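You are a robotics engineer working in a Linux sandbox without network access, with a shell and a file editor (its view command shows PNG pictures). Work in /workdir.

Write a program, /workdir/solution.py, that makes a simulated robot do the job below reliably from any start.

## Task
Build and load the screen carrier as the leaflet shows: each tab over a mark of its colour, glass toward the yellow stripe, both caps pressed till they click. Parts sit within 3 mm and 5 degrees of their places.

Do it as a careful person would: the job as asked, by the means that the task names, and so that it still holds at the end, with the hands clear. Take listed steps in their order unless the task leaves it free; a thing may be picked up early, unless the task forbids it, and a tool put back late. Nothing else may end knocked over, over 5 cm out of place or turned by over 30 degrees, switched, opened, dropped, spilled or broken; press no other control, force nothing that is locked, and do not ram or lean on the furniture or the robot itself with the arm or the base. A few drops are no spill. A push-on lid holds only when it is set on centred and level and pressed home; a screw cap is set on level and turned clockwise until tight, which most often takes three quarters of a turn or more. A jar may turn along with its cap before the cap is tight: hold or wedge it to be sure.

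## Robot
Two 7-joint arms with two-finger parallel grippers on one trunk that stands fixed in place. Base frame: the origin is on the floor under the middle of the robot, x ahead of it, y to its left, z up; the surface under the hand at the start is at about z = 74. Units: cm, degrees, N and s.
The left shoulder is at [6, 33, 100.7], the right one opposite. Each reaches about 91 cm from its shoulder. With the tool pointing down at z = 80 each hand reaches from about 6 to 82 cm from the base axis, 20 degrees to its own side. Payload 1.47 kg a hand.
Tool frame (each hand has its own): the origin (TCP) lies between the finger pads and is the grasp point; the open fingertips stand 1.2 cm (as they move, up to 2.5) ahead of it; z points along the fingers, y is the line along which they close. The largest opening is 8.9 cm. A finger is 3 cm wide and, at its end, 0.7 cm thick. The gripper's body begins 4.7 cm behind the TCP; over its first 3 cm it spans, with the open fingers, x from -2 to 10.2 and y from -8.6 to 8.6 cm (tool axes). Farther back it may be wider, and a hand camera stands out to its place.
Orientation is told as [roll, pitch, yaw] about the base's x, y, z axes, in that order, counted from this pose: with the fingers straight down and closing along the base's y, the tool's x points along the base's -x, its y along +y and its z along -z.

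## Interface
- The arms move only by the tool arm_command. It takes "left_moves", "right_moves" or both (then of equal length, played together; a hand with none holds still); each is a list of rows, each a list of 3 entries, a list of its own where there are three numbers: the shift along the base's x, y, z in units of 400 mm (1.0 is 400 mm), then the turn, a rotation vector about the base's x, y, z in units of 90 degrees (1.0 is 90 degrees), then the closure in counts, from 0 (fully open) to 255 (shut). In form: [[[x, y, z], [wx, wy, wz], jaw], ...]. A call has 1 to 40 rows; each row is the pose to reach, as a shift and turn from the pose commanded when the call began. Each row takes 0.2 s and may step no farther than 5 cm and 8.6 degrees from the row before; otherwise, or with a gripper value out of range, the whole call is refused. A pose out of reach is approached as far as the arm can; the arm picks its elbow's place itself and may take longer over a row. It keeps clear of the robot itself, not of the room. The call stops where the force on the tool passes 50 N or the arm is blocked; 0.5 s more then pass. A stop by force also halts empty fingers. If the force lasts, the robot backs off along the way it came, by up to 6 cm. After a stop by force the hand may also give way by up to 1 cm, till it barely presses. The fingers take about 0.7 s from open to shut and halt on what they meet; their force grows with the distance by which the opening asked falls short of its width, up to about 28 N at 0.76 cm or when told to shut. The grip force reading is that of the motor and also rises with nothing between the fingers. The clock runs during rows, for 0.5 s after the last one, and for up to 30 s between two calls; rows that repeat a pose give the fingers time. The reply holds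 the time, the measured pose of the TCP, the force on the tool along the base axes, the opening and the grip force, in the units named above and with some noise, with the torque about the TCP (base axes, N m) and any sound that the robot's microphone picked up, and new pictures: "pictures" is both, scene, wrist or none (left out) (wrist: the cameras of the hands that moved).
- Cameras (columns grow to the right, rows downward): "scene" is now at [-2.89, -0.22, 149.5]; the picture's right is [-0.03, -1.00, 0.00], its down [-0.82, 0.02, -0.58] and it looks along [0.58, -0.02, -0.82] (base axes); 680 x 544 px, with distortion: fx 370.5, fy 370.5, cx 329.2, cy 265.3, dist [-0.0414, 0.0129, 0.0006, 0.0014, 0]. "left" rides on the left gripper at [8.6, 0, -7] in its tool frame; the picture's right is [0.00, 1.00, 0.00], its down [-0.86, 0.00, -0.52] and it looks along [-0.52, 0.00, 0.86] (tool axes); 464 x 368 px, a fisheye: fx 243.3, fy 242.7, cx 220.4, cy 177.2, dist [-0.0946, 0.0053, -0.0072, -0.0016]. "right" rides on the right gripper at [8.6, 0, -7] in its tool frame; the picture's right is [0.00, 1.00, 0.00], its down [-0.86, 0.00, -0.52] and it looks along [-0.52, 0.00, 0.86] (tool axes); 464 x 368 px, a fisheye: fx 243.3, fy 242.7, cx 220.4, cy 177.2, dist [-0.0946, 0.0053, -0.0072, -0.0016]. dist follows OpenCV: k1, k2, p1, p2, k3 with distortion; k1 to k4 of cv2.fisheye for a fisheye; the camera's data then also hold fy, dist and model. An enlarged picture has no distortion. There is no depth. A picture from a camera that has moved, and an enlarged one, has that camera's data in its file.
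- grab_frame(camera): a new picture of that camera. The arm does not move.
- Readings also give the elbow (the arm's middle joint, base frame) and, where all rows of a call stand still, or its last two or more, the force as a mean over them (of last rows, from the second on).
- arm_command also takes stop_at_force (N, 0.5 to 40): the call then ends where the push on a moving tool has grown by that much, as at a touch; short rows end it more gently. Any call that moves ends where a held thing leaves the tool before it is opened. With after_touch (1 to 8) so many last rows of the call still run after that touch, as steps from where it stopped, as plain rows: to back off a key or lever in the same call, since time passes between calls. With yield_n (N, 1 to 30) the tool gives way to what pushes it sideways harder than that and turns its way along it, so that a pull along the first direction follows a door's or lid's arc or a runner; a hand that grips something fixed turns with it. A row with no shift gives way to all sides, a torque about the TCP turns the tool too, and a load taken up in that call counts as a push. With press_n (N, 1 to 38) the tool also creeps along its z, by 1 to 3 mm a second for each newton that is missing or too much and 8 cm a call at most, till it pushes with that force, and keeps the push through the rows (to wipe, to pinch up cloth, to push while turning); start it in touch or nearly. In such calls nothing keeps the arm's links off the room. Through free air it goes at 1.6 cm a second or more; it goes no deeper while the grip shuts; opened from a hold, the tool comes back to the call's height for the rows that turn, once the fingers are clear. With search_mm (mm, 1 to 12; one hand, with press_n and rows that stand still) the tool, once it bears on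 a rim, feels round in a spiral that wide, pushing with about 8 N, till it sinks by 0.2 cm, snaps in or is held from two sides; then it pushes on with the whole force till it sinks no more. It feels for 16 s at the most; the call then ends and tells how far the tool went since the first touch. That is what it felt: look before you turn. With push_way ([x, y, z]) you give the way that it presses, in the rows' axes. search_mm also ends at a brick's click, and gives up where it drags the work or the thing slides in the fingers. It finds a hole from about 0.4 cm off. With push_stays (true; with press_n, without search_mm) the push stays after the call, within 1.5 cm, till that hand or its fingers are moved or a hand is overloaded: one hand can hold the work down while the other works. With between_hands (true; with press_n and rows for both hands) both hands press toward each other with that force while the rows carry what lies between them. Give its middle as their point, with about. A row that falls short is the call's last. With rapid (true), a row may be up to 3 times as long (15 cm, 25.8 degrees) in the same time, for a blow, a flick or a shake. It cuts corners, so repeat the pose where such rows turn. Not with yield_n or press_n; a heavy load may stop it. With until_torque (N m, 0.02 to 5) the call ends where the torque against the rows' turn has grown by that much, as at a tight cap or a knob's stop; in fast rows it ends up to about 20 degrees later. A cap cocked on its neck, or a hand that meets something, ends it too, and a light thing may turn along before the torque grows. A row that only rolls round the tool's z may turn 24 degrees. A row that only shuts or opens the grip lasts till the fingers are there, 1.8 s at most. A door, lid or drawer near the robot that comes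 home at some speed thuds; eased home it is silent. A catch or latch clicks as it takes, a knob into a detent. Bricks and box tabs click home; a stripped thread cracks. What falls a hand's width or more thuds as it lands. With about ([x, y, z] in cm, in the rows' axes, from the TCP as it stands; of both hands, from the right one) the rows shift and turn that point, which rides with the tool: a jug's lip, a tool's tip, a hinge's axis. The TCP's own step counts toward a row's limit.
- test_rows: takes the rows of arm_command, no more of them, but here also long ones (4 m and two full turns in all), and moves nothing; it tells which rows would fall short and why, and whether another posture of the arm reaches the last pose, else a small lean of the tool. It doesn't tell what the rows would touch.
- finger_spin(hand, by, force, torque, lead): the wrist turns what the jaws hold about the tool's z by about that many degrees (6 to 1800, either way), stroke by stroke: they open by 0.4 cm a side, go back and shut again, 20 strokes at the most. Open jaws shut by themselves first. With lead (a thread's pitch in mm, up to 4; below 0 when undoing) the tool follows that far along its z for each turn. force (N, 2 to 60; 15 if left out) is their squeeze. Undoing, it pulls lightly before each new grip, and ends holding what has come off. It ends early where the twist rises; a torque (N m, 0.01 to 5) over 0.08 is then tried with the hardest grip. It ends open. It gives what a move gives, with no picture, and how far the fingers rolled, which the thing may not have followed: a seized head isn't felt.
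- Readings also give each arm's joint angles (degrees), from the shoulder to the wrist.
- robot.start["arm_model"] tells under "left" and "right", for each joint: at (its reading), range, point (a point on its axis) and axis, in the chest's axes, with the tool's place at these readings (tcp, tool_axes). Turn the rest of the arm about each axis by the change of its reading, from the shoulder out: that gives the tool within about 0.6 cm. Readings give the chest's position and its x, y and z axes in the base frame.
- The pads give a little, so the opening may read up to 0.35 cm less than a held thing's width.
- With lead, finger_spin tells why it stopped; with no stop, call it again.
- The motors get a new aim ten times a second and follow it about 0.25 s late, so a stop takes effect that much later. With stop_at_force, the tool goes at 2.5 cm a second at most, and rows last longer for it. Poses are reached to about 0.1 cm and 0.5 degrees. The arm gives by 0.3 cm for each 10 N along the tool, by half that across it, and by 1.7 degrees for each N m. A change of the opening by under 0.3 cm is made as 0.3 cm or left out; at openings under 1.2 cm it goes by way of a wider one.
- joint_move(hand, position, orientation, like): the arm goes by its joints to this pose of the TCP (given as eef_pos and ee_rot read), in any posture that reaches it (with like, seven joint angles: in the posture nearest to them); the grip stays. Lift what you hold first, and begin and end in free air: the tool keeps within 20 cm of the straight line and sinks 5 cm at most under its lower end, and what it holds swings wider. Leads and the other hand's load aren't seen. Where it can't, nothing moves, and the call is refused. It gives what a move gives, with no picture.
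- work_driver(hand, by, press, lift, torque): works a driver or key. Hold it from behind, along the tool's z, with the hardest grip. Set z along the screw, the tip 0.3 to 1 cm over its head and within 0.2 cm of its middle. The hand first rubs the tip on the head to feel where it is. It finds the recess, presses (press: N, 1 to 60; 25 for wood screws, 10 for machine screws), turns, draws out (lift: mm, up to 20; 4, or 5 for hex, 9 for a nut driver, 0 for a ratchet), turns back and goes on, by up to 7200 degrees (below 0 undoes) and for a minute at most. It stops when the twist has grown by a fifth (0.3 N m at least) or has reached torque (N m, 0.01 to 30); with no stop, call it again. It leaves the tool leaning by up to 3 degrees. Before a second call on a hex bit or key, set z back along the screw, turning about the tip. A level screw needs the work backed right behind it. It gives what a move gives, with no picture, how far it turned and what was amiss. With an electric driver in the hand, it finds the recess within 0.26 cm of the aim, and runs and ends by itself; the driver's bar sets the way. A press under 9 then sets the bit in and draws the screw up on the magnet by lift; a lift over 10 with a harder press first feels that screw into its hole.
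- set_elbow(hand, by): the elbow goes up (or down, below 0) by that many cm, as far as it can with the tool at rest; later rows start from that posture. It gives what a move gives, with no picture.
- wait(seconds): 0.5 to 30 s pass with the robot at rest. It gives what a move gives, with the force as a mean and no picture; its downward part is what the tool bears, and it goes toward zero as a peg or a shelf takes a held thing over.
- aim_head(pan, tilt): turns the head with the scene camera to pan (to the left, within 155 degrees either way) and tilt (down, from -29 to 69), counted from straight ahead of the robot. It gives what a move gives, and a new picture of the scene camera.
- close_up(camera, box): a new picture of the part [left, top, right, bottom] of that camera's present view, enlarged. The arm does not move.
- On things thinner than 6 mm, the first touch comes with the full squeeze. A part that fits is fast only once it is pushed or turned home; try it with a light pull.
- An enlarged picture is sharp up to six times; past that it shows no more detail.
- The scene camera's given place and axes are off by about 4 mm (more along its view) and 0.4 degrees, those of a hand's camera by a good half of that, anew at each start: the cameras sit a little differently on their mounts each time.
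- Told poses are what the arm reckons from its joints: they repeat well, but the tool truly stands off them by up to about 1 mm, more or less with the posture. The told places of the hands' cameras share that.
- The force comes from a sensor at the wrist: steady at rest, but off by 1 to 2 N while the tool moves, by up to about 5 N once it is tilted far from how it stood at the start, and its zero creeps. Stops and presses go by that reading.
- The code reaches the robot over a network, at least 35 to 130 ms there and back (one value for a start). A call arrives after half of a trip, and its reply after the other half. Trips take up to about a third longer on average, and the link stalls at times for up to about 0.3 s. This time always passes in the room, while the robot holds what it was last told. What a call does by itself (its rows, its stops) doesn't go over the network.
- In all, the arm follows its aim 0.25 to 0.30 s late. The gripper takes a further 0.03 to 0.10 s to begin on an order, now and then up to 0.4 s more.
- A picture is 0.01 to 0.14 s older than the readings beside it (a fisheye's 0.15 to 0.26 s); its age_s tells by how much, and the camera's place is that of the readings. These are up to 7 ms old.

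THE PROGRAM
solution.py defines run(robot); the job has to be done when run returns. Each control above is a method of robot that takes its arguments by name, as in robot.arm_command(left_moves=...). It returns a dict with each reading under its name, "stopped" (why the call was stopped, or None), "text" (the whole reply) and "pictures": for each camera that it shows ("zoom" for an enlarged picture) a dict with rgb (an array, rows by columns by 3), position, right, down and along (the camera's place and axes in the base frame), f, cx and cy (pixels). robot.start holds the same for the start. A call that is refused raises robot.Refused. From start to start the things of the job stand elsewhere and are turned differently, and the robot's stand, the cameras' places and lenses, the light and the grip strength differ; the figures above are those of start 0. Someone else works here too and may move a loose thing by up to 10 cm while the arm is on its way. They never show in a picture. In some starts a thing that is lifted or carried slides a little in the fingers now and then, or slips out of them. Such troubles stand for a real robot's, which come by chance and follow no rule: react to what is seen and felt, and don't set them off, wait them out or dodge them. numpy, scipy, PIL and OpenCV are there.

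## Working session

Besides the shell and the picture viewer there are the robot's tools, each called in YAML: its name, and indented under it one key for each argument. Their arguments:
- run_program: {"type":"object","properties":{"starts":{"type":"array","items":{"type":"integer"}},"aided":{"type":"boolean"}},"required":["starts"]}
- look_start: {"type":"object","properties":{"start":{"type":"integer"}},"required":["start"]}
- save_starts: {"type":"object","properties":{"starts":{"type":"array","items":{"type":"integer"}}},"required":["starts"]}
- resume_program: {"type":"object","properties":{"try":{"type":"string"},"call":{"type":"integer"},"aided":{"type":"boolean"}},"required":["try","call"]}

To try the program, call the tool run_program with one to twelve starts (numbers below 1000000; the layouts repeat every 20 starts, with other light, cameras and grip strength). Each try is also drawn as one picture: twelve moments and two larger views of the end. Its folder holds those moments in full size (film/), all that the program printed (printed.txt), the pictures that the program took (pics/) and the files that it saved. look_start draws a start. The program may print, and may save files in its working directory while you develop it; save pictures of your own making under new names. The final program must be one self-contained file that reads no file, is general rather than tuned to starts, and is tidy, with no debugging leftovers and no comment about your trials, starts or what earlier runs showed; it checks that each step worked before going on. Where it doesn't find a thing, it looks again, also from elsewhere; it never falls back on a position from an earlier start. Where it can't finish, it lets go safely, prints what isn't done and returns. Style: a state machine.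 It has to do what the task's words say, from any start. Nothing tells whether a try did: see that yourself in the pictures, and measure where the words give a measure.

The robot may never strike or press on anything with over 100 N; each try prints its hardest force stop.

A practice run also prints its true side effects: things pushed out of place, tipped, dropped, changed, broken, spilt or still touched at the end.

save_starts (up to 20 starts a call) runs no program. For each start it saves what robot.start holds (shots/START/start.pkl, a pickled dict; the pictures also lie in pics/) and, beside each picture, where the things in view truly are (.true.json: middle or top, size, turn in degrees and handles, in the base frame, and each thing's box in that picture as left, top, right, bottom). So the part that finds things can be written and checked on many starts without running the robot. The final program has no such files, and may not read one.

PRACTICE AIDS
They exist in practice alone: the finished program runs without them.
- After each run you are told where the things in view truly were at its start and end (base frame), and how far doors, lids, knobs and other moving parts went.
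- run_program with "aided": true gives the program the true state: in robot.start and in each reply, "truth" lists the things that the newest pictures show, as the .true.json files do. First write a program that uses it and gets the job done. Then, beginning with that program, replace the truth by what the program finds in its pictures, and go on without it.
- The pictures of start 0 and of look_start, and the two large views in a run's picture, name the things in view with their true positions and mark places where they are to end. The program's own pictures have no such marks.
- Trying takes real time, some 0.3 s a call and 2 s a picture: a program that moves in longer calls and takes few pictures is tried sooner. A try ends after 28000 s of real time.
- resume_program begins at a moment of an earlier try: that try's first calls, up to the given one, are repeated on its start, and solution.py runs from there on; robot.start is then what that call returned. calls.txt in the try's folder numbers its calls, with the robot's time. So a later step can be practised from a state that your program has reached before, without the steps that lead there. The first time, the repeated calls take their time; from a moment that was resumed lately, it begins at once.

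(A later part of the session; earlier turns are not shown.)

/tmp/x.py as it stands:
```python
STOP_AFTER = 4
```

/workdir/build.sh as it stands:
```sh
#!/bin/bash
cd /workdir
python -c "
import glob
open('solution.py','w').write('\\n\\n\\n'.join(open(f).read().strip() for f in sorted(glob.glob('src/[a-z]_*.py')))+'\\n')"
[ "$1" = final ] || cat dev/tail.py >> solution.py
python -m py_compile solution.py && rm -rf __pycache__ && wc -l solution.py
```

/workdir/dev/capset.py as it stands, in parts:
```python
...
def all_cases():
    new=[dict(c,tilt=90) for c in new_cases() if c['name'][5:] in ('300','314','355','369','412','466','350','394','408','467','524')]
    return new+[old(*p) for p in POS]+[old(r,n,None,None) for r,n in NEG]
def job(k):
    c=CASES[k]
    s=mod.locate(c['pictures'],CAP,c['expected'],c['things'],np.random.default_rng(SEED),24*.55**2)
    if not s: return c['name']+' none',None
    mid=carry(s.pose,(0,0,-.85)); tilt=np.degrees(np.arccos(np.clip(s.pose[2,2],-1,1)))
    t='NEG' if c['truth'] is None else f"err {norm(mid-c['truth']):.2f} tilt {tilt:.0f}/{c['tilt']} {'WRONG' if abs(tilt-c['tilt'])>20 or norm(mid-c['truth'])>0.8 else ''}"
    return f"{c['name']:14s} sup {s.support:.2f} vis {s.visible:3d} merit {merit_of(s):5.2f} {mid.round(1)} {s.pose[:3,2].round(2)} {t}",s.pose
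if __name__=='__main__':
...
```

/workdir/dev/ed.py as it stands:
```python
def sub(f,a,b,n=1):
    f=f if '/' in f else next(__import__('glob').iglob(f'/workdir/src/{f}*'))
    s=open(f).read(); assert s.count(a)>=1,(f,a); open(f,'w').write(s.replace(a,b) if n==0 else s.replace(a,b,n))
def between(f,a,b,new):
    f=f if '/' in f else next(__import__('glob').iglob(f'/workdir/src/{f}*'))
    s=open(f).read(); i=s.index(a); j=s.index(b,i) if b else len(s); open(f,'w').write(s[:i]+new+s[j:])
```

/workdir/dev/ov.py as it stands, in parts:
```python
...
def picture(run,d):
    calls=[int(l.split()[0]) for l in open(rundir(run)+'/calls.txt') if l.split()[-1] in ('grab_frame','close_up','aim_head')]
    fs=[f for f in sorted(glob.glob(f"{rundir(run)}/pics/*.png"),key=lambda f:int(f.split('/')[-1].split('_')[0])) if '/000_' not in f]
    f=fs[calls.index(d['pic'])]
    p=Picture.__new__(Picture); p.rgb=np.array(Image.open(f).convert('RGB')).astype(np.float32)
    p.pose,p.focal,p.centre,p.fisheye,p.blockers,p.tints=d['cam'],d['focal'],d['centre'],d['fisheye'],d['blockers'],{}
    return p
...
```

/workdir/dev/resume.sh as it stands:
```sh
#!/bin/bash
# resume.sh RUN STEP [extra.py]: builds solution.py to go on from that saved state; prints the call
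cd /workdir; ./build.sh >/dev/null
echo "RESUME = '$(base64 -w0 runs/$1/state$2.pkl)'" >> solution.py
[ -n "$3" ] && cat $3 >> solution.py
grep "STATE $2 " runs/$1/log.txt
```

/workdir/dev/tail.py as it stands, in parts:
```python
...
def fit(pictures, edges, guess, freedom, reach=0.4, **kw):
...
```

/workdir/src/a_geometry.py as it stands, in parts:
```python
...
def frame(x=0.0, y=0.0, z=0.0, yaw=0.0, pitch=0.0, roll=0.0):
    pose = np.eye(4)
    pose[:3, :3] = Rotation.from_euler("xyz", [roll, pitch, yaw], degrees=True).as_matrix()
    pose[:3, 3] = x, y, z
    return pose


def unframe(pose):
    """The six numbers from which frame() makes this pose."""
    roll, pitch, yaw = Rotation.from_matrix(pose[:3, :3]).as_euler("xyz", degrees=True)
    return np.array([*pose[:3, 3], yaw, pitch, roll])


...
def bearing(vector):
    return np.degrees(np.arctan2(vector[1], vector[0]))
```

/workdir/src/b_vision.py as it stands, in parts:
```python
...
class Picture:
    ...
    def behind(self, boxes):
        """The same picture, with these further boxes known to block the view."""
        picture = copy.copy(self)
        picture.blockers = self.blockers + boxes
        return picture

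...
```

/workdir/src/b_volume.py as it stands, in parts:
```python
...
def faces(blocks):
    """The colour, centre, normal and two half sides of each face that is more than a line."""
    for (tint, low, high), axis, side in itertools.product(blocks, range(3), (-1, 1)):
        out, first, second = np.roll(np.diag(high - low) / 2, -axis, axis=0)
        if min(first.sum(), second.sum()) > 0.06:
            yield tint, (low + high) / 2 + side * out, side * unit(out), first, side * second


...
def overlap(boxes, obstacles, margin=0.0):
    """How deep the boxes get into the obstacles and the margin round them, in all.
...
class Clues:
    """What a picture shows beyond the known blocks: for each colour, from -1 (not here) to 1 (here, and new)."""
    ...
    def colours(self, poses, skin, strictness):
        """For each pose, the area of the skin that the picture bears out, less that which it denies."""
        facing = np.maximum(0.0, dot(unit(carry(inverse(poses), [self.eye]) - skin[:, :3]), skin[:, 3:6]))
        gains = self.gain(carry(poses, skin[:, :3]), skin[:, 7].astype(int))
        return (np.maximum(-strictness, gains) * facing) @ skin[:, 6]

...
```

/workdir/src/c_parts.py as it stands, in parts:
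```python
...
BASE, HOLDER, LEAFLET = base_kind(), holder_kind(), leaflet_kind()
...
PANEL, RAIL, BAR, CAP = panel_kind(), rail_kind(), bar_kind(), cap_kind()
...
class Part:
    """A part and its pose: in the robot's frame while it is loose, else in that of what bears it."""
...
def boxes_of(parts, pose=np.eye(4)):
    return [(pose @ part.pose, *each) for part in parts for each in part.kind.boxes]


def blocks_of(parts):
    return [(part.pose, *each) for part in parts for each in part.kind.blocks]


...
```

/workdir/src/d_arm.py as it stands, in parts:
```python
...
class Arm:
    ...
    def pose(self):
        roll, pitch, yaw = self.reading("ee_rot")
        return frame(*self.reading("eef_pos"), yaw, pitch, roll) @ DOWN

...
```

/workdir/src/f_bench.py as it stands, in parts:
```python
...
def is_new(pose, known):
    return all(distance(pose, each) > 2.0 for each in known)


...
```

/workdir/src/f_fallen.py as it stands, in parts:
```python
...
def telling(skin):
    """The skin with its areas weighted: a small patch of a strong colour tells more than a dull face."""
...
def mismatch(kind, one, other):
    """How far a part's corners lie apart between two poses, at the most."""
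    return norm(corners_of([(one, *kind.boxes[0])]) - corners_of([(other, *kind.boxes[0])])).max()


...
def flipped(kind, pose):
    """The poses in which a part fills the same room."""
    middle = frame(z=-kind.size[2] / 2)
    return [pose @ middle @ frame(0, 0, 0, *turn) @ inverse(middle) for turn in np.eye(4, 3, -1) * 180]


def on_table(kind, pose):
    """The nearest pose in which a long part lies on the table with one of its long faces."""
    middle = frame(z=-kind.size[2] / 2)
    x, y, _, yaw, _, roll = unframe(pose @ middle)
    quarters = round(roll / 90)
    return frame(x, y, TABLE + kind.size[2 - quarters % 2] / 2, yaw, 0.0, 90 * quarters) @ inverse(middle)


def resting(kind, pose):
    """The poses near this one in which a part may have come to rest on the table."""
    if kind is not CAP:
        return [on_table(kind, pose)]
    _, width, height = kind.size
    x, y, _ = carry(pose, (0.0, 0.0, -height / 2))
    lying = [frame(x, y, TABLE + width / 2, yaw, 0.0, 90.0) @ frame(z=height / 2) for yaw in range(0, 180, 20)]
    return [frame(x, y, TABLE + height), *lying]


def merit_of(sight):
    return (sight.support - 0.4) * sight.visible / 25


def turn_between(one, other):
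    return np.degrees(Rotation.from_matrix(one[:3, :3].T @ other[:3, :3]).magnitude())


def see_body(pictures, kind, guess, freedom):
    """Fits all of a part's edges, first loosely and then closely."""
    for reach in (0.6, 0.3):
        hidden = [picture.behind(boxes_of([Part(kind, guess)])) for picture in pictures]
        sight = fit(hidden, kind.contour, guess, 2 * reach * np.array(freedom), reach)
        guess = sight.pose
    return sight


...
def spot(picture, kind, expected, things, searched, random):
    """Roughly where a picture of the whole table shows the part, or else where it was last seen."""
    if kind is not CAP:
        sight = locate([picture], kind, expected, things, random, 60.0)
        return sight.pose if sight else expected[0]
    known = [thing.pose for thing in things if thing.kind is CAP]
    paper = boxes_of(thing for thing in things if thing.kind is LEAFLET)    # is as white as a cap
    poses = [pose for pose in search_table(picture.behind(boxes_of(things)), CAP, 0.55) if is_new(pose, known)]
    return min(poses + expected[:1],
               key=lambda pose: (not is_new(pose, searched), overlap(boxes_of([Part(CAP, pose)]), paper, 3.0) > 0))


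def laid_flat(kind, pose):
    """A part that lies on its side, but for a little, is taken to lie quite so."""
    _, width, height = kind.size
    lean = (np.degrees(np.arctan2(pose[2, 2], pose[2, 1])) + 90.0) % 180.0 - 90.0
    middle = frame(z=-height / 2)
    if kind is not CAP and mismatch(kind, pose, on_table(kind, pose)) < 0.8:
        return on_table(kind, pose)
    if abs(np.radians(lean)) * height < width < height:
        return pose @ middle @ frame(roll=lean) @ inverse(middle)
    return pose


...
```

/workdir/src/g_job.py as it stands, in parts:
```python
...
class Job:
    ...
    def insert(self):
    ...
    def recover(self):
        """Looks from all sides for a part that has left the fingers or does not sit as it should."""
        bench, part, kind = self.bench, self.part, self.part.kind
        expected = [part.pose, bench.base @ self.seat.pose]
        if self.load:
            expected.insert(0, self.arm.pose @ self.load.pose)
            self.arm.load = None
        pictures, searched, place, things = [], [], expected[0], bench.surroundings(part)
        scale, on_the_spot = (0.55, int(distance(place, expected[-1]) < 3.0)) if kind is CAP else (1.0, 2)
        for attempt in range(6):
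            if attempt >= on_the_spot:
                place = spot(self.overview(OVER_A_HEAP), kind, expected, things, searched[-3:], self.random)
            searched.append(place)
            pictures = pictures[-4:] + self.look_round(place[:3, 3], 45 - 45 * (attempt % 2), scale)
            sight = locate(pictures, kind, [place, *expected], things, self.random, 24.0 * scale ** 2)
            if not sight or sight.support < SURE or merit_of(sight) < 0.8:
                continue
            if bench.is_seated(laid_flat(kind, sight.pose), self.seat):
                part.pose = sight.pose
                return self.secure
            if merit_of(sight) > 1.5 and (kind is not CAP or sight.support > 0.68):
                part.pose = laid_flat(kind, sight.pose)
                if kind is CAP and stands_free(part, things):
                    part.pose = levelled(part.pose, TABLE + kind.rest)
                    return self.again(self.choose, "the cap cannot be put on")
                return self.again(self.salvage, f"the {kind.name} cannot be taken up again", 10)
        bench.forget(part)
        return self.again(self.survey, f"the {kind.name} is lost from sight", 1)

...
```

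```bash
cd /workdir && python3 - <<'E'
import sys; sys.path.insert(0,'dev')
from ed import *
sub('src/f_fallen.py','''    for reach in (0.6, 0.3):
        hidden = [picture.behind(boxes_of([Part(kind, guess)])) for picture in pictures]''','''    for reach in (0.3, 0.25) if kind is CAP else (0.6, 0.3):
        hidden = [picture.behind(boxes_of([Part(kind, guess)])) for picture in pictures]''')
E
./build.sh; (time OMP_NUM_THREADS=1 OPENBLAS_NUM_THREADS=1 python3 dev/capset.py 0 :35) 2>&1 | tail -45
```

```text
2812 solution.py
2013:300       sup 0.60 vis 226 merit  1.82 [ 57.3 -37.8  74.9] [0.02 0.96 0.29] err 0.29 tilt 73/90 
2013:314       sup 0.63 vis 217 merit  2.01 [ 57.5 -38.1  75. ] [0.   1.   0.02] err 0.22 tilt 89/90 
2013:355       sup 0.63 vis 262 merit  2.45 [ 57.4 -37.9  75. ] [0.01 0.99 0.11] err 0.11 tilt 83/90 
2013:369       sup 0.67 vis 223 merit  2.43 [ 57.5 -38.   75. ] [-0.01  1.    0.07] err 0.11 tilt 86/90 
2013:412       sup 0.58 vis 211 merit  1.54 [ 57.3 -37.7  75.1] [0.02 0.95 0.3 ] err 0.24 tilt 72/90 
2013:466       sup 0.60 vis 248 merit  1.99 [ 57.3 -37.9  75. ] [-0.01  0.99  0.11] err 0.12 tilt 84/90 
2012:350       sup 0.71 vis 200 merit  2.48 [ 82.  -12.8  75. ] [-0.66 -0.75  0.  ] err 0.31 tilt 90/90 
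2012:394       sup 0.71 vis 239 merit  2.94 [ 82.  -12.9  75. ] [-0.65 -0.76  0.02] err 0.44 tilt 89/90 
2012:408       sup 0.71 vis 199 merit  2.50 [ 82.  -12.8  75. ] [-0.65 -0.76 -0.03] err 0.32 tilt 92/90 
2012:467       sup 0.73 vis 206 merit  2.70 [ 81.9 -12.3  75. ] [-0.52 -0.85  0.07] err 0.19 tilt 86/90 
2012:524       sup 0.64 vis 218 merit  2.11 [ 82.  -12.2  75. ] [-0.52 -0.86 -0.04] err 0.32 tilt 93/90 
032_40:1       sup 0.71 vis 245 merit  3.08 [ 52.5 -43.4  75. ] [0.26 0.96 0.02] err 0.24 tilt 89/90 
032_40:2       sup 0.70 vis 476 merit  5.70 [ 52.5 -43.4  75. ] [0.26 0.97 0.02] err 0.24 tilt 89/90 
033_40:2       sup 0.59 vis 138 merit  1.03 [ 47.9 -47.4  74.8] [-0.9   0.38  0.24] err 0.48 tilt 76/90 
033_40:3       sup 0.74 vis 447 merit  6.13 [ 48.1 -47.7  75. ] [ 0.9  -0.43  0.07] err 0.16 tilt 86/90 
033_40:4       sup 0.94 vis 299 merit  6.46 [ 43.2 -45.1  74.8] [ 0.03  0.01 -1.  ] err 0.17 tilt 178/180 
033_40:5       sup 0.73 vis 230 merit  3.04 [ 45.5 -48.2  75. ] [ 1.   -0.02  0.08] err 0.17 tilt 85/90 
033_40:6       sup 0.95 vis 165 merit  3.64 [49.3 38.  74.7] [ 0.02 -0.03  1.  ] err 0.09 tilt 2/0 
033_40:7       sup 0.87 vis 288 merit  5.39 [48.4 34.8 74.8] [ 0.01  0.01 -1.  ] err 0.08 tilt 179/180 
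033_40:8       sup 0.93 vis 168 merit  3.59 [43.8 33.5 74.7] [0. 0. 1.] err 0.06 tilt 0/0 
041_74:2       sup 0.95 vis 280 merit  6.12 [ 65.7 -45.7  74.8] [-0.    0.01 -1.  ] err 0.13 tilt 180/180 
041_74:7       sup 0.90 vis 290 merit  5.84 [ 82.  -41.9  74.8] [ 0.02  0.   -1.  ] err 0.21 tilt 179/180 
041_74:10      sup 0.93 vis 162 merit  3.41 [ 76.8 -45.8  74.8] [-0.   -0.02  1.  ] err 0.10 tilt 1/0 
041_88:2       sup 0.87 vis 164 merit  3.06 [ 58.5 -11.9  74.7] [-0.01 -0.05  1.  ] err 0.12 tilt 3/0 
041_88:3       sup 0.90 vis 165 merit  3.28 [69.6 39.1 74.7] [-0.01 -0.04  1.  ] err 0.19 tilt 2/0 
042_74:2       sup 0.75 vis 202 merit  2.81 [ 65.6 -44.5  75.1] [0.9  0.43 0.08] err 0.16 tilt 85/90 
042_74:3       sup 0.91 vis 166 merit  3.38 [ 72.3 -43.7  74.7] [ 0.02 -0.04  1.  ] err 0.18 tilt 2/0 
047_112:1      sup 0.60 vis 171 merit  1.34 [58.   2.2 85.1] [ 0.03 -0.05  1.  ] err 0.08 tilt 3/0 
047_112:2      sup 0.60 vis 171 merit  1.34 [58.   2.2 85.1] [ 0.03 -0.05  1.  ] err 0.08 tilt 3/0 
047_112:5      sup 0.61 vis 248 merit  2.07 [58.1  2.3 85.2] [0.04 0.01 1.  ] err 0.10 tilt 2/0 
052_1011:1     sup 0.92 vis 117 merit  2.45 [ 54.4 -32.7  74.7] [ 0.01 -0.05  1.  ] err 0.12 tilt 3/0 
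052_1011:2     sup 0.97 vis 160 merit  3.68 [ 63.  -45.5  74.7] [ 0.01 -0.02  1.  ] err 0.10 tilt 1/0 
052_1012:2     sup 0.61 vis 175 merit  1.48 [57.2  2.4 85.2] [ 0.01 -0.03  1.  ] err 0.03 tilt 2/0 
053_1024:1     sup 0.96 vis 171 merit  3.82 [ 40.7 -45.7  74.7] [ 0.   -0.01  1.  ] err 0.07 tilt 1/0 
061_1051:2     sup 0.95 vis 130 merit  2.88 [ 54.4 -32.8  74.6] [-0.   -0.02  1.  ] err 0.18 tilt 1/0 

real	3m45.344s
user	7m12.848s
sys	0m4.754s
```

```bash
cd /workdir && python3 - <<'E'
import sys; sys.path.insert(0,'dev')
from ed import *
sub('src/f_fallen.py','''    for reach in (0.3, 0.25) if kind is CAP else (0.6, 0.3):''','''    for reach in (0.6, 0.3):''')
E
./build.sh; cat > dev/capvar.py <<'E'
"""Variants of the second stage, on the lying cases."""
import sys; sys.path.insert(0,'/workdir/dev')
from capset import *
def body(pictures,guess,freedom,reaches):
    for reach in reaches:
        hidden=[p.behind(boxes_of([Part(CAP,guess)])) for p in pictures]
        s=fit(hidden,CAP.contour,guess,2*reach*np.array(freedom),reach); guess=s.pose
    return s
def job(k):
    c=CASES[k]; things=c['things']; out=c['name'].ljust(12)
    clues=[Clues(p,blocks_of(things)) for p in c['pictures']]; pics=[p.behind(boxes_of(things)) for p in c['pictures']]
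    rng=np.random.default_rng(k)
    for rep in range(2):
      first=frame(*(c['truth']+rng.normal(0,.2,3)*(1,1,0)))@frame(z=.85)
      for free,reaches in (((.5,.5,.5,3,3,6),(.6,.3)),((.5,.5,.5,3,6,6),(.45,.3)),((.5,.1,.5,0,8,1),(.6,.3)),((.5,.1,.5,0,12,1),(.4,.25))):
        key=lambda s: merit_of(s)+sum(e.colours(s.pose[None],telling(CAP.skin),.5)[0] for e in clues)
        s=max((body(pics,g,free,reaches) for g in resting(CAP,first)),key=key)
        s=max((body(pics,g,free,reaches) for g in flipped(CAP,s.pose)),key=key)
        z=s.pose[:3,2]
        out+=f" | {s.support:.2f} {merit_of(s):.1f} h{bearing(z):4.0f} t{np.degrees(np.arccos(z[2])):3.0f}"
      if not rep: out+='\n'+' '*12
    return out
import multiprocessing as mp
CASES=[c for c in all_cases() if c['tilt']==90]; cv2.setNumThreads(1)
with mp.get_context('fork').Pool(2) as p:
    for l in p.imap(job,range(len(CASES))): print(l,flush=True)
E
(time OMP_NUM_THREADS=1 OPENBLAS_NUM_THREADS=1 python3 dev/capvar.py) 2>&1 | tail -45
```

```text
2812 solution.py
2013:300     | 0.65 2.5 h  89 t 85 | 0.65 2.6 h  89 t 85 | 0.64 2.4 h  89 t 87 | 0.63 2.3 h  89 t 88
             | 0.65 2.5 h  88 t 85 | 0.65 2.6 h  89 t 85 | 0.67 2.7 h  89 t 87 | 0.64 2.4 h  89 t 88
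2013:314     | 0.54 0.9 h -16 t  2 | 0.70 2.6 h  90 t 86 | 0.66 2.2 h  91 t 87 | 0.64 2.0 h  91 t 89
             | 0.50 0.7 h  56 t  2 | 0.69 2.5 h  90 t 86 | 0.66 2.2 h  91 t 87 | 0.64 1.9 h  89 t 90
2013:355     | 0.61 2.1 h  90 t 84 | 0.63 2.3 h  90 t 84 | 0.61 2.1 h  90 t 87 | 0.58 1.8 h  89 t 88
             | 0.58 1.7 h  90 t 83 | 0.52 1.1 h  -7 t 86 | 0.53 1.3 h  -7 t 89 | 0.47 0.5 h 175 t  2
2013:369     | 0.58 1.2 h  70 t 12 | 0.63 1.3 h 101 t  5 | 0.61 1.3 h 154 t  3 | 0.61 1.2 h 177 t  4
             | 0.64 2.0 h  91 t 85 | 0.67 2.2 h  90 t 85 | 0.55 1.1 h   9 t  7 | 0.55 1.0 h   4 t  8
2013:412     | 0.63 2.3 h  90 t 83 | 0.61 2.1 h  90 t 83 | 0.58 1.8 h  90 t 87 | 0.60 2.0 h  90 t 89
             | 0.59 1.2 h  12 t  8 | 0.61 1.4 h  13 t 11 | 0.60 1.9 h  90 t 88 | 0.61 2.1 h  90 t 89
2013:466     | 0.62 2.2 h  91 t 84 | 0.56 1.1 h 161 t 12 | 0.59 1.9 h  90 t 87 | 0.60 2.0 h  90 t 88
             | 0.67 2.7 h  91 t 84 | 0.64 2.4 h  91 t 84 | 0.62 1.5 h 176 t 18 | 0.56 1.7 h  90 t 89
2012:350     | 0.49 0.6 h -81 t  6 | 0.52 0.8 h -82 t  5 | 0.49 0.4 h  10 t  2 | 0.43 0.3 h -51 t 91
             | 0.69 2.4 h-131 t 91 | 0.68 2.4 h-131 t 91 | 0.71 2.6 h-131 t 91 | 0.72 2.9 h-130 t 90
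2012:394     | 0.64 2.3 h-130 t 89 | 0.65 2.3 h-130 t 89 | 0.63 2.2 h-130 t 89 | 0.63 2.2 h-131 t 90
             | 0.63 2.2 h-130 t 89 | 0.63 2.1 h-130 t 89 | 0.65 2.3 h-130 t 89 | 0.62 1.5 h  48 t 90
2012:408     | 0.68 2.2 h-131 t 92 | 0.45 0.4 h-175 t  5 | 0.69 2.7 h-132 t 91 | 0.53 1.1 h-130 t 90
             | 0.66 2.3 h-131 t 91 | 0.68 2.2 h-131 t 91 | 0.69 2.7 h-132 t 91 | 0.67 2.5 h-132 t 91
2012:467     | 0.53 0.9 h -91 t 13 | 0.66 2.1 h-122 t 86 | 0.67 2.2 h-121 t 89 | 0.68 2.2 h-121 t 89
             | 0.68 2.2 h-121 t 86 | 0.69 2.3 h-122 t 86 | 0.71 2.5 h-122 t 88 | 0.67 2.2 h-122 t 89
2012:524     | 0.50 0.6 h-169 t  4 | 0.51 0.7 h  40 t  4 | 0.64 1.9 h-121 t 88 | 0.45 0.4 h  52 t 89
             | 0.68 2.2 h-121 t 87 | 0.65 2.0 h-121 t 87 | 0.63 1.9 h-121 t 89 | 0.63 1.8 h-121 t 89
032_40:1     | 0.71 3.2 h  75 t 89 | 0.70 3.2 h  76 t 89 | 0.70 3.1 h  76 t 89 | 0.69 3.1 h  76 t 89
             | 0.70 3.2 h  75 t 89 | 0.71 3.3 h  76 t 89 | 0.70 3.2 h  76 t 89 | 0.70 3.2 h  76 t 90
032_40:2     | 0.69 5.1 h  75 t 88 | 0.68 5.1 h  76 t 89 | 0.65 4.8 h  76 t 89 | 0.65 4.8 h  76 t 90
             | 0.67 5.0 h  76 t 89 | 0.69 5.2 h  76 t 89 | 0.66 4.9 h  76 t 89 | 0.65 4.7 h  76 t 89
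033_40:2     | 0.58 1.3 h -81 t 23 | 0.60 1.2 h 157 t 82 | 0.65 2.6 h -26 t 87 | 0.42 0.2 h -96 t 90
             | 0.68 2.8 h -25 t 86 | 0.67 2.8 h -25 t 86 | 0.67 2.7 h -25 t 87 | 0.66 2.7 h -25 t 87
033_40:3     | 0.72 6.4 h -25 t 85 | 0.71 6.1 h -25 t 85 | 0.71 5.6 h -25 t 86 | 0.71 5.9 h -25 t 86
             | 0.71 5.5 h -25 t 86 | 0.71 5.4 h -25 t 86 | 0.72 5.8 h -25 t 86 | 0.54 1.6 h-180 t  2
033_40:5     | 0.74 3.0 h  -1 t 85 | 0.73 2.8 h  -0 t 86 | 0.72 3.0 h  -1 t 86 | 0.68 2.9 h  -1 t 87
             | 0.75 3.1 h  -0 t 86 | 0.75 3.1 h  -0 t 85 | 0.72 3.1 h  -1 t 86 | 0.67 2.9 h  -0 t 87
042_74:2     | 0.75 2.9 h  26 t 85 | 0.76 2.9 h  26 t 85 | 0.66 2.2 h  25 t 88 | 0.65 2.1 h  25 t 89
             | 0.76 2.9 h  26 t 85 | 0.75 2.9 h  26 t 85 | 0.70 2.4 h  25 t 87 | 0.67 2.2 h  25 t 88

real	3m33.401s
user	6m43.289s
sys	0m0.746s
```

```bash
cd /workdir && python3 - <<'E'
import sys; sys.path.insert(0,'dev')
from ed import *
sub('src/f_fallen.py','for yaw in range(0, 180, 20)]','for yaw in range(0, 360, 24)]')
sub('src/f_fallen.py','''    middle = frame(z=-kind.size[2] / 2)
    x, y, _, yaw, _, roll = unframe(pose @ middle)''','''    middle = frame(z=-kind.size[2] / 2)
    x, y, _, yaw, _, roll = unframe(pose @ middle)''')
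sub('src/f_fallen.py','''    if kind is not CAP and mismatch(kind, pose, on_table(kind, pose)) < 0.8:
        return''','''    if kind is CAP:     # is round, so any spin will do
        pose = pose @ frame(yaw=np.degrees(np.arctan2(-pose[2, 0], pose[2, 1])))
    if mismatch(kind, pose, on_table(kind, pose)) < 0.8:
        return''')
sub('src/f_fallen.py','''"""The nearest pose in which a long part lies on the table with one of its long faces."""''','''"""The nearest pose in which a part lies on the table, with its length level."""''')
sub('src/f_fallen.py','''def turn_between(''','''def near_paper(cap, things, margin):
    """The leaflet is as white as a cap, and its edge may pass for one."""
    return overlap(boxes_of([Part(CAP, cap)]), boxes_of(each for each in things if each.kind is LEAFLET), margin) > 0


def is_plain(kind, sight, things):
    """Whether a fit is good enough to reach for the part. A cap on its side shows fewer edges than one on end."""
    least = 0.8 if near_paper(sight.pose, things, 1.0) else 0.58 + 0.14 * abs(sight.pose[2, 2])
    return merit_of(sight) > 1.5 and (kind is not CAP or sight.support > least)


def turn_between(''')
sub('src/f_fallen.py','''    paper = boxes_of(thing for thing in things if thing.kind is LEAFLET)    # is as white as a cap
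''','')
sub('src/f_fallen.py','''    return min(poses + expected[:1],
               key=lambda pose: (not is_new(pose, searched), overlap(boxes_of([Part(CAP, pose)]), paper, 3.0) > 0))''','''    return min(poses + expected[:1], key=lambda pose: (not is_new(pose, searched), near_paper(pose, things, 3.0)))''')
sub('src/g_job.py','''            if merit_of(sight) > 1.5 and (kind is not CAP or sight.support > 0.68):''','''            if is_plain(kind, sight, things):''')
sub('dev/capset.py','''    return f"{c['name']:14s} sup''','''    t+=' ACCEPT'*bool(is_plain(CAP,s,c['things']))+' paper '+''.join(str(int(near_paper(s.pose,c['things'],m))) for m in (0,1,2,3))+f" flat {np.degrees(np.arccos(np.clip(laid_flat(CAP,s.pose)[2,2],-1,1))):.0f}"
    return f"{c['name']:14s} sup''')
E
./build.sh; sed -n '/^def laid_flat/,/^def stands/p' src/f_fallen.py; (time OMP_NUM_THREADS=1 OPENBLAS_NUM_THREADS=1 python3 dev/capset.py 1 35:) 2>&1 | tail -45
```

```text
2823 solution.py
def laid_flat(kind, pose):
    """A part that lies on its side, but for a little, is taken to lie quite so."""
    _, width, height = kind.size
    lean = (np.degrees(np.arctan2(pose[2, 2], pose[2, 1])) + 90.0) % 180.0 - 90.0
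    middle = frame(z=-height / 2)
    if kind is CAP:     # is round, so any spin will do
        pose = pose @ frame(yaw=np.degrees(np.arctan2(-pose[2, 0], pose[2, 1])))
    if mismatch(kind, pose, on_table(kind, pose)) < 0.8:
        return on_table(kind, pose)
    if abs(np.radians(lean)) * height < width < height:
        return pose @ middle @ frame(roll=lean) @ inverse(middle)
    return pose


def stands_free(part, things):
032_40:3       sup 0.94 vis  34 merit  0.74 [56.  -7.1 85.4] [-0.04  0.35  0.94] NEG paper 0000 flat 21
032_40:4       sup 0.85 vis  62 merit  1.13 [55.8 -5.7 85. ] [ 0.07 -0.32 -0.95] NEG paper 0000 flat 161
032_40:6       sup 0.82 vis  28 merit  0.47 [57.  -6.4 85.1] [-0.11 -0.38 -0.92] NEG paper 0000 flat 157
032_40:8       sup 0.00 vis   0 merit -0.00 [ 49.8 -41.5  72. ] [-0.04 -0.6   0.8 ] NEG paper 0000 flat 37
032_40:9       sup 0.00 vis   0 merit -0.00 [58.8 -4.2 85.2] [0. 0. 1.] NEG paper 0000 flat 0
032_40:14      sup 0.00 vis   0 merit -0.00 [58.8 -4.2 85.2] [0. 0. 1.] NEG paper 0000 flat 0
041_75:3       sup 0.72 vis  64 merit  0.82 [83.9 32.1 73.8] [ 0.93 -0.18  0.31] NEG paper 1111 flat 72
041_75:4       sup 0.59 vis 231 merit  1.78 [82.7 26.6 75. ] [-0.97  0.23 -0.02] NEG paper 1111 flat 90
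041_75:5       sup 0.49 vis 137 merit  0.49 [84.1 32.9 74. ] [-0.92  0.17 -0.36] NEG paper 1111 flat 111
041_75:6       sup 0.68 vis 125 merit  1.40 [84.  33.  73.8] [-0.96  0.17 -0.22] NEG paper 1111 flat 103
041_76:3       sup 0.48 vis 226 merit  0.70 [ 44.8 -11.7  77.3] [-0.92 -0.06 -0.39] NEG paper 0000 flat 113
041_76:4       sup 0.43 vis 531 merit  0.54 [ 40.8 -20.4  75.1] [-0.32 -0.95 -0.01] NEG paper 0000 flat 90
041_76:5       sup 0.42 vis 311 merit  0.30 [ 41.2 -18.7  74.7] [ 0.24 -0.05  0.97] NEG paper 0000 flat 0
041_76:6       sup 0.43 vis 319 merit  0.38 [ 40.1 -18.5  74.9] [ 0.75 -0.66  0.08] NEG paper 0000 flat 90
041_91:5       sup 0.87 vis  38 merit  0.71 [ 85.3 -11.5  73.7] [-0.98  0.13 -0.16] NEG paper 1111 flat 99
041_91:6       sup 0.76 vis 198 merit  2.87 [86.2 -8.1 74.5] [ 0.98 -0.15  0.1 ] NEG paper 1111 flat 90
041_91:7       sup 0.50 vis 529 merit  2.06 [ 85.6 -10.7  75.2] [ 0.99  0.07 -0.14] NEG paper 1111 flat 90
041_91:8       sup 0.63 vis 271 merit  2.54 [86.5 -7.7 76.7] [ 0.99 -0.12  0.12] NEG paper 1111 flat 83
041_91:9       sup 0.59 vis 495 merit  3.72 [86.6 -7.6 76.7] [ 0.99 -0.11  0.11] NEG paper 1111 flat 84
041_91:10      sup 0.60 vis 241 merit  1.90 [88.8 16.7 75.5] [-0.89  0.31 -0.32] NEG paper 1111 flat 109
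041_91:12      sup 0.65 vis 474 merit  4.82 [90.  16.4 75.3] [ 0.96 -0.21  0.18] NEG paper 1111 flat 90
044_111:9      sup 0.59 vis 610 merit  4.72 [86.6 -4.6 76.5] [ 1.   -0.09  0.04] NEG paper 1111 flat 88
044_111:10     sup 0.60 vis 483 merit  3.79 [86.4 -7.6 77.4] [-0.97  0.12 -0.22] NEG paper 1111 flat 103
044_112:3      sup 0.56 vis 192 merit  1.21 [88.7 23.6 75.9] [-0.99 -0.03 -0.1 ] NEG paper 0111 flat 96
044_112:4      sup 0.48 vis 497 merit  1.69 [89.  24.3 75.6] [ 0.98 -0.1   0.19] NEG paper 1111 flat 90
044_112:5      sup 0.33 vis 313 merit -0.93 [88.7 29.6 75.4] [-0.08  0.05  1.  ] NEG paper 1111 flat 0
044_112:6      sup 0.44 vis 553 merit  0.99 [88.8 30.4 75.2] [ 0.96 -0.27 -0.08] NEG paper 1111 flat 90
047_112:3      sup 0.39 vis 216 merit -0.10 [ 44.3 -18.1  75.2] [ 0.01 -0.09  1.  ] NEG paper 0000 flat 0
047_112:4      sup 0.74 vis  96 merit  1.30 [58.1  2.3 85.2] [-0.02  0.01  1.  ] NEG paper 0000 flat 1

real	4m50.464s
user	9m14.626s
sys	0m5.941s
```

```bash
cd /workdir && (time OMP_NUM_THREADS=1 OPENBLAS_NUM_THREADS=1 python3 dev/capset.py 1 :17) 2>&1 | tail -22; echo 'DROP_STEPS = lambda rng: [12, 13]; TUMBLE = [50, -60]' > /tmp/x.py; dev/resume.sh 075_start2013 12 /tmp/x.py; cat dev/lg.sh dev/tally.sh
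```

```text
2013:300       sup 0.68 vis 257 merit  2.89 [ 57.4 -38.   75. ] [0.01 1.   0.09] err 0.12 tilt 85/90  ACCEPT paper 0000 flat 90
2013:314       sup 0.70 vis 225 merit  2.68 [ 57.5 -38.   75. ] [0.01 1.   0.08] err 0.18 tilt 86/90  ACCEPT paper 0000 flat 90
2013:355       sup 0.61 vis 254 merit  2.14 [ 57.4 -38.   75. ] [0.   1.   0.09] err 0.09 tilt 85/90  ACCEPT paper 0000 flat 90
2013:369       sup 0.67 vis 207 merit  2.21 [ 57.5 -37.9  75. ] [0.01 1.   0.09] err 0.11 tilt 85/90  ACCEPT paper 0000 flat 90
2013:412       sup 0.63 vis 254 merit  2.34 [ 57.3 -37.8  75. ] [0.   0.99 0.13] err 0.12 tilt 83/90  ACCEPT paper 0000 flat 90
2013:466       sup 0.62 vis 250 merit  2.16 [ 57.3 -37.9  75. ] [-0.01  0.99  0.11] err 0.13 tilt 84/90  ACCEPT paper 0000 flat 90
2012:350       sup 0.73 vis 196 merit  2.58 [ 82.  -12.8  75. ] [-0.65 -0.76 -0.01] err 0.31 tilt 91/90  ACCEPT paper 0000 flat 90
2012:394       sup 0.67 vis 227 merit  2.49 [ 82.  -12.9  74.9] [-0.65 -0.76  0.02] err 0.45 tilt 89/90  ACCEPT paper 0000 flat 90
2012:408       sup 0.69 vis 223 merit  2.55 [ 82.  -12.8  75. ] [-0.67 -0.75 -0.01] err 0.35 tilt 91/90  ACCEPT paper 0000 flat 90
2012:467       sup 0.72 vis 201 merit  2.58 [ 81.9 -12.3  75. ] [-0.52 -0.85  0.07] err 0.19 tilt 86/90  ACCEPT paper 0000 flat 90
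2012:524       sup 0.61 vis 249 merit  2.10 [ 82.  -12.2  74.9] [-0.5  -0.86 -0.04] err 0.32 tilt 92/90  ACCEPT paper 0000 flat 90
032_40:1       sup 0.71 vis 263 merit  3.23 [ 52.6 -43.4  75. ] [0.25 0.97 0.02] err 0.23 tilt 89/90  ACCEPT paper 0000 flat 90
032_40:2       sup 0.68 vis 469 merit  5.22 [ 52.5 -43.4  75. ] [ 0.24  0.97 -0.01] err 0.26 tilt 91/90  ACCEPT paper 0000 flat 90
033_40:2       sup 0.68 vis 262 merit  2.97 [ 48.1 -47.7  75. ] [ 0.9  -0.43  0.06] err 0.14 tilt 86/90  ACCEPT paper 0000 flat 90
033_40:3       sup 0.74 vis 440 merit  5.96 [ 48.1 -47.7  75. ] [ 0.9  -0.43  0.07] err 0.16 tilt 86/90  ACCEPT paper 0000 flat 90
033_40:4       sup 0.95 vis 292 merit  6.37 [ 43.2 -45.1  74.8] [ 0.01  0.01 -1.  ] err 0.17 tilt 179/180  ACCEPT paper 0000 flat 180
033_40:5       sup 0.74 vis 228 merit  3.07 [ 45.5 -48.2  75. ] [ 1.   -0.01  0.08] err 0.17 tilt 85/90  ACCEPT paper 0000 flat 90

real	2m13.131s
user	4m6.556s
sys	0m3.252s
STATE 12 call 282
#!/bin/bash
# lg.sh RUN FROMREGEX LINES [excluderegex]: the log from there on
awk -v s="$2" '$0~s{on=1} on' /workdir/runs/$1/log.txt | sed 's/ M \[[^]]*\]//; s/-0\.00/0/g; s/0\.00/0/g; s/J\[[^]]*\]//; s/{.stop_at_force.: \([0-9.]*\)}/saf\1/; s/(\(left\|right\) hand)//; s/force changed.*/STOP/; s/ t[0-9]* / /; s/  */ /g' | grep -v "aim_head\|held truth\|search\|set_elbow\| o 8.88 *$\|${4:-zzzz}" | cut -c1-140 | head -$3
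#!/bin/bash
# tally.sh RUNPREFIX: one line a start
for d in /workdir/runs/$1*; do echo -n "$(basename $d | sed s/start//): "; awk '
/^STATE/{printf "|%s", $2} /INJECT/{printf " I"} /left the tool/{printf " DROP"} /^recover/{printf " r"} /^salvage/{printf " s"} /^inspect/{printf " i"} /^hand_over/{printf " H"} /^push_free/{printf " P"} /^gauge/{printf " g"} /^(right_cap|stand_cap)/{printf " U"}
/^survey/{printf " sv"} /^find_base/{if (NR>5) printf " fb"} /STUCK/{printf " x"} /      grip /{printf "%s", $3} /fingers miss/{printf " miss"} /not where/{printf " nw"} /slides in/{printf " sl"} /not click/{printf " nc"} /^GIVE/{printf " %s", $0} /^finish/{printf " DONE"}' $d/log.txt | sed 's/\(|[0-9]*\)\(|[0-9]*\)*\(|[0-9]*\)/\3/g'; echo; done
```

resume_program:
  try: "075_start2013"
  call: 282

```text
start 2013: the program ran to its end; ended at 948 s after 156 calls; force stops 1, the hardest at 50 N; side effects: none; picture: runs/076_start2013/film.png
truly, at the start (base frame, cm): carrier base middle [49.3, -4.8, 74.8], turned 179.0 degrees; ribbed side panel middle [44.8, 24.7, 77.8], turned -77.0 degrees; notched cross rail middle [46.4, 17.6, 77.3], turned 13.0 degrees; ribbed side panel middle [45.6, 21.0, 77.8], turned -77.0 degrees; notched cross rail middle [47.2, 13.9, 77.3], turned 13.0 degrees; keeper bar middle [44.4, 40.3, 74.5], turned -87.0 degrees; green-tabbed screen middle [43.2, -29.7, 78.9], turned -98.0 degrees; green-tabbed screen middle [34.6, -28.5, 78.9], turned -98.0 degrees; green-tabbed screen middle [49.0, -30.4, 78.9], turned 82.0 degrees; purple-tabbed screen middle [31.7, -28.1, 79.0], turned -98.0 degrees; purple-tabbed screen middle [40.3, -29.3, 79.0], turned 82.0 degrees; red-tabbed screen middle [37.5, -28.9, 79.1], turned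 -98.0 degrees; red-tabbed screen middle [46.1, -30.0, 79.1], turned -98.0 degrees; locking cap middle [66.5, -29.7, 74.8], turned -114.0 degrees; locking cap middle [46.5, -44.8, 74.8], turned -86.0 degrees; slotted screen holder middle [40.3, -29.3, 75.1], turned -98.0 degrees
truly, at the end (base frame, cm): carrier base middle [49.3, -4.8, 74.8], turned 179.0 degrees; ribbed side panel middle [41.0, -4.6, 77.9], turned -1.0 degrees; notched cross rail middle [49.2, -14.1, 82.6], turned -1.0 degrees; ribbed side panel middle [57.6, -4.8, 77.9], turned 179.0 degrees; notched cross rail middle [49.4, 4.7, 82.6], turned -1.0 degrees; keeper bar middle [49.4, -4.6, 83.7], turned -1.0 degrees; green-tabbed screen middle [49.4, 0.1, 79.9], turned 179.0 degrees; green-tabbed screen middle [49.4, -2.3, 79.9], turned 179.0 degrees; green-tabbed screen middle [49.4, 2.5, 79.9], turned 179.0 degrees; purple-tabbed screen middle [49.3, -7.0, 80.0], turned 179.0 degrees; purple-tabbed screen middle [49.4, -4.7, 80.0], turned 179.0 degrees; red-tabbed screen middle [49.3, -9.5, 80.1], turned 179.0 degrees; red-tabbed screen middle [49.3, -12.0, 80.1], turned 179.0 degrees; locking cap middle [49.2, -14.1, 85.1], turned -2.0 degrees; locking cap middle [49.4, 4.7, 85.1], turned -134.0 degrees; slotted screen holder middle [40.2, -29.3, 75.1], turned -98.0 degrees
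The carrier is built and loaded.
```

```bash
cd /workdir && dev/tally.sh 076; grep -n "locate\|INJECT\|STOP\|force\b.*50\|grip \|^stand\|^salvage\|AGAIN" runs/076_start2013/log.txt | cut -c1-190 | head -50; grep -n "stopped\|passed 50\|over 50" runs/076_start2013/log.txt | head
```

```text
076_2013: |12 miss nw sv I r sc2.9 U r|13 I r sc4.5 U r|14 DONE
17:!! AGAIN the fingers miss the cap
23:!! AGAIN the cap is not where it was seen
41:INJECT drop at row 13 of 15
53:      locate case1 sup 0.67 of 251 at [54.7 -44.5 75.0 -34.5 51.2 85.8] None
54:!! AGAIN the cap cannot be taken up again
55:salvage cap step 12
56:      grip right c2.9 span 2.2 ov 0.0 tip [-0.0 -0.3 -1.0] dir [-0.0 -0.9 -0.5] at [54.57 -44.71 76.92] [0.3 0.4 -0.9]
64:stand_cap cap step 12
79:      locate case2 sup 0.93 of 160 at [57.6 -46.1 75.6 179.9 -0.3 0.7] None
80:!! AGAIN the cap cannot be put on
128:INJECT drop at row 14 of 16
129:    #372 t781 r n16 [46.60 -44.84 79.12] [0.0 -59.8 -119.9] F [0.9 -0.4 0.2] M [0.09 0.08 -0.12] o 3.05 J[13 36 -7 111 -42 80 -29]   row 15 (right hand): force passed its limit at 50 N (
139:      locate case3 sup 0.72 of 241 at [45.3 -45.4 75.0 89.4 -63.6 -91.2] None
140:!! AGAIN the cap cannot be taken up again
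141:salvage cap step 13
142:      grip right c4.5 span 2.2 ov 0.0 tip [-0.1 -0.4 -0.2] dir [-0.3 -1.0 -0.0] at [45.48 -45.95 77.13] [0.0 0.3 -1.0]
150:stand_cap cap step 13
165:      locate case4 sup 0.88 of 182 at [57.4 -47.0 75.6 12.0 -0.1 0.0] None
166:!! AGAIN the cap cannot be put on
104:    #360 t762 r n2 [49.33 -14.11 86.90] [0.3 -0.1 -90.9] F [0.7 -0.7 0.2] M [0.08 0.14 0.00] o 2.16   {'press_n': 10.0, 'search_mm': 4.0, 'push_way': [0.0, 0.0, -1.0]} row 2 (right hand): it sank and bears again, or is held from two sides ['the right tool went since the first touch: [0.1, -0.13, -0.96]', 'heard: snap', 'stopped in row 2 (right hand): it sank and bears again, or is held from two sides; the commanded pose is now the measured one']
```

```bash
cd /workdir && ./build.sh && echo 'DROP_STEPS = lambda rng: [12, 13]' >> solution.py && cp -r src backup/src_ctx16a
```

```text
2823 solution.py
```

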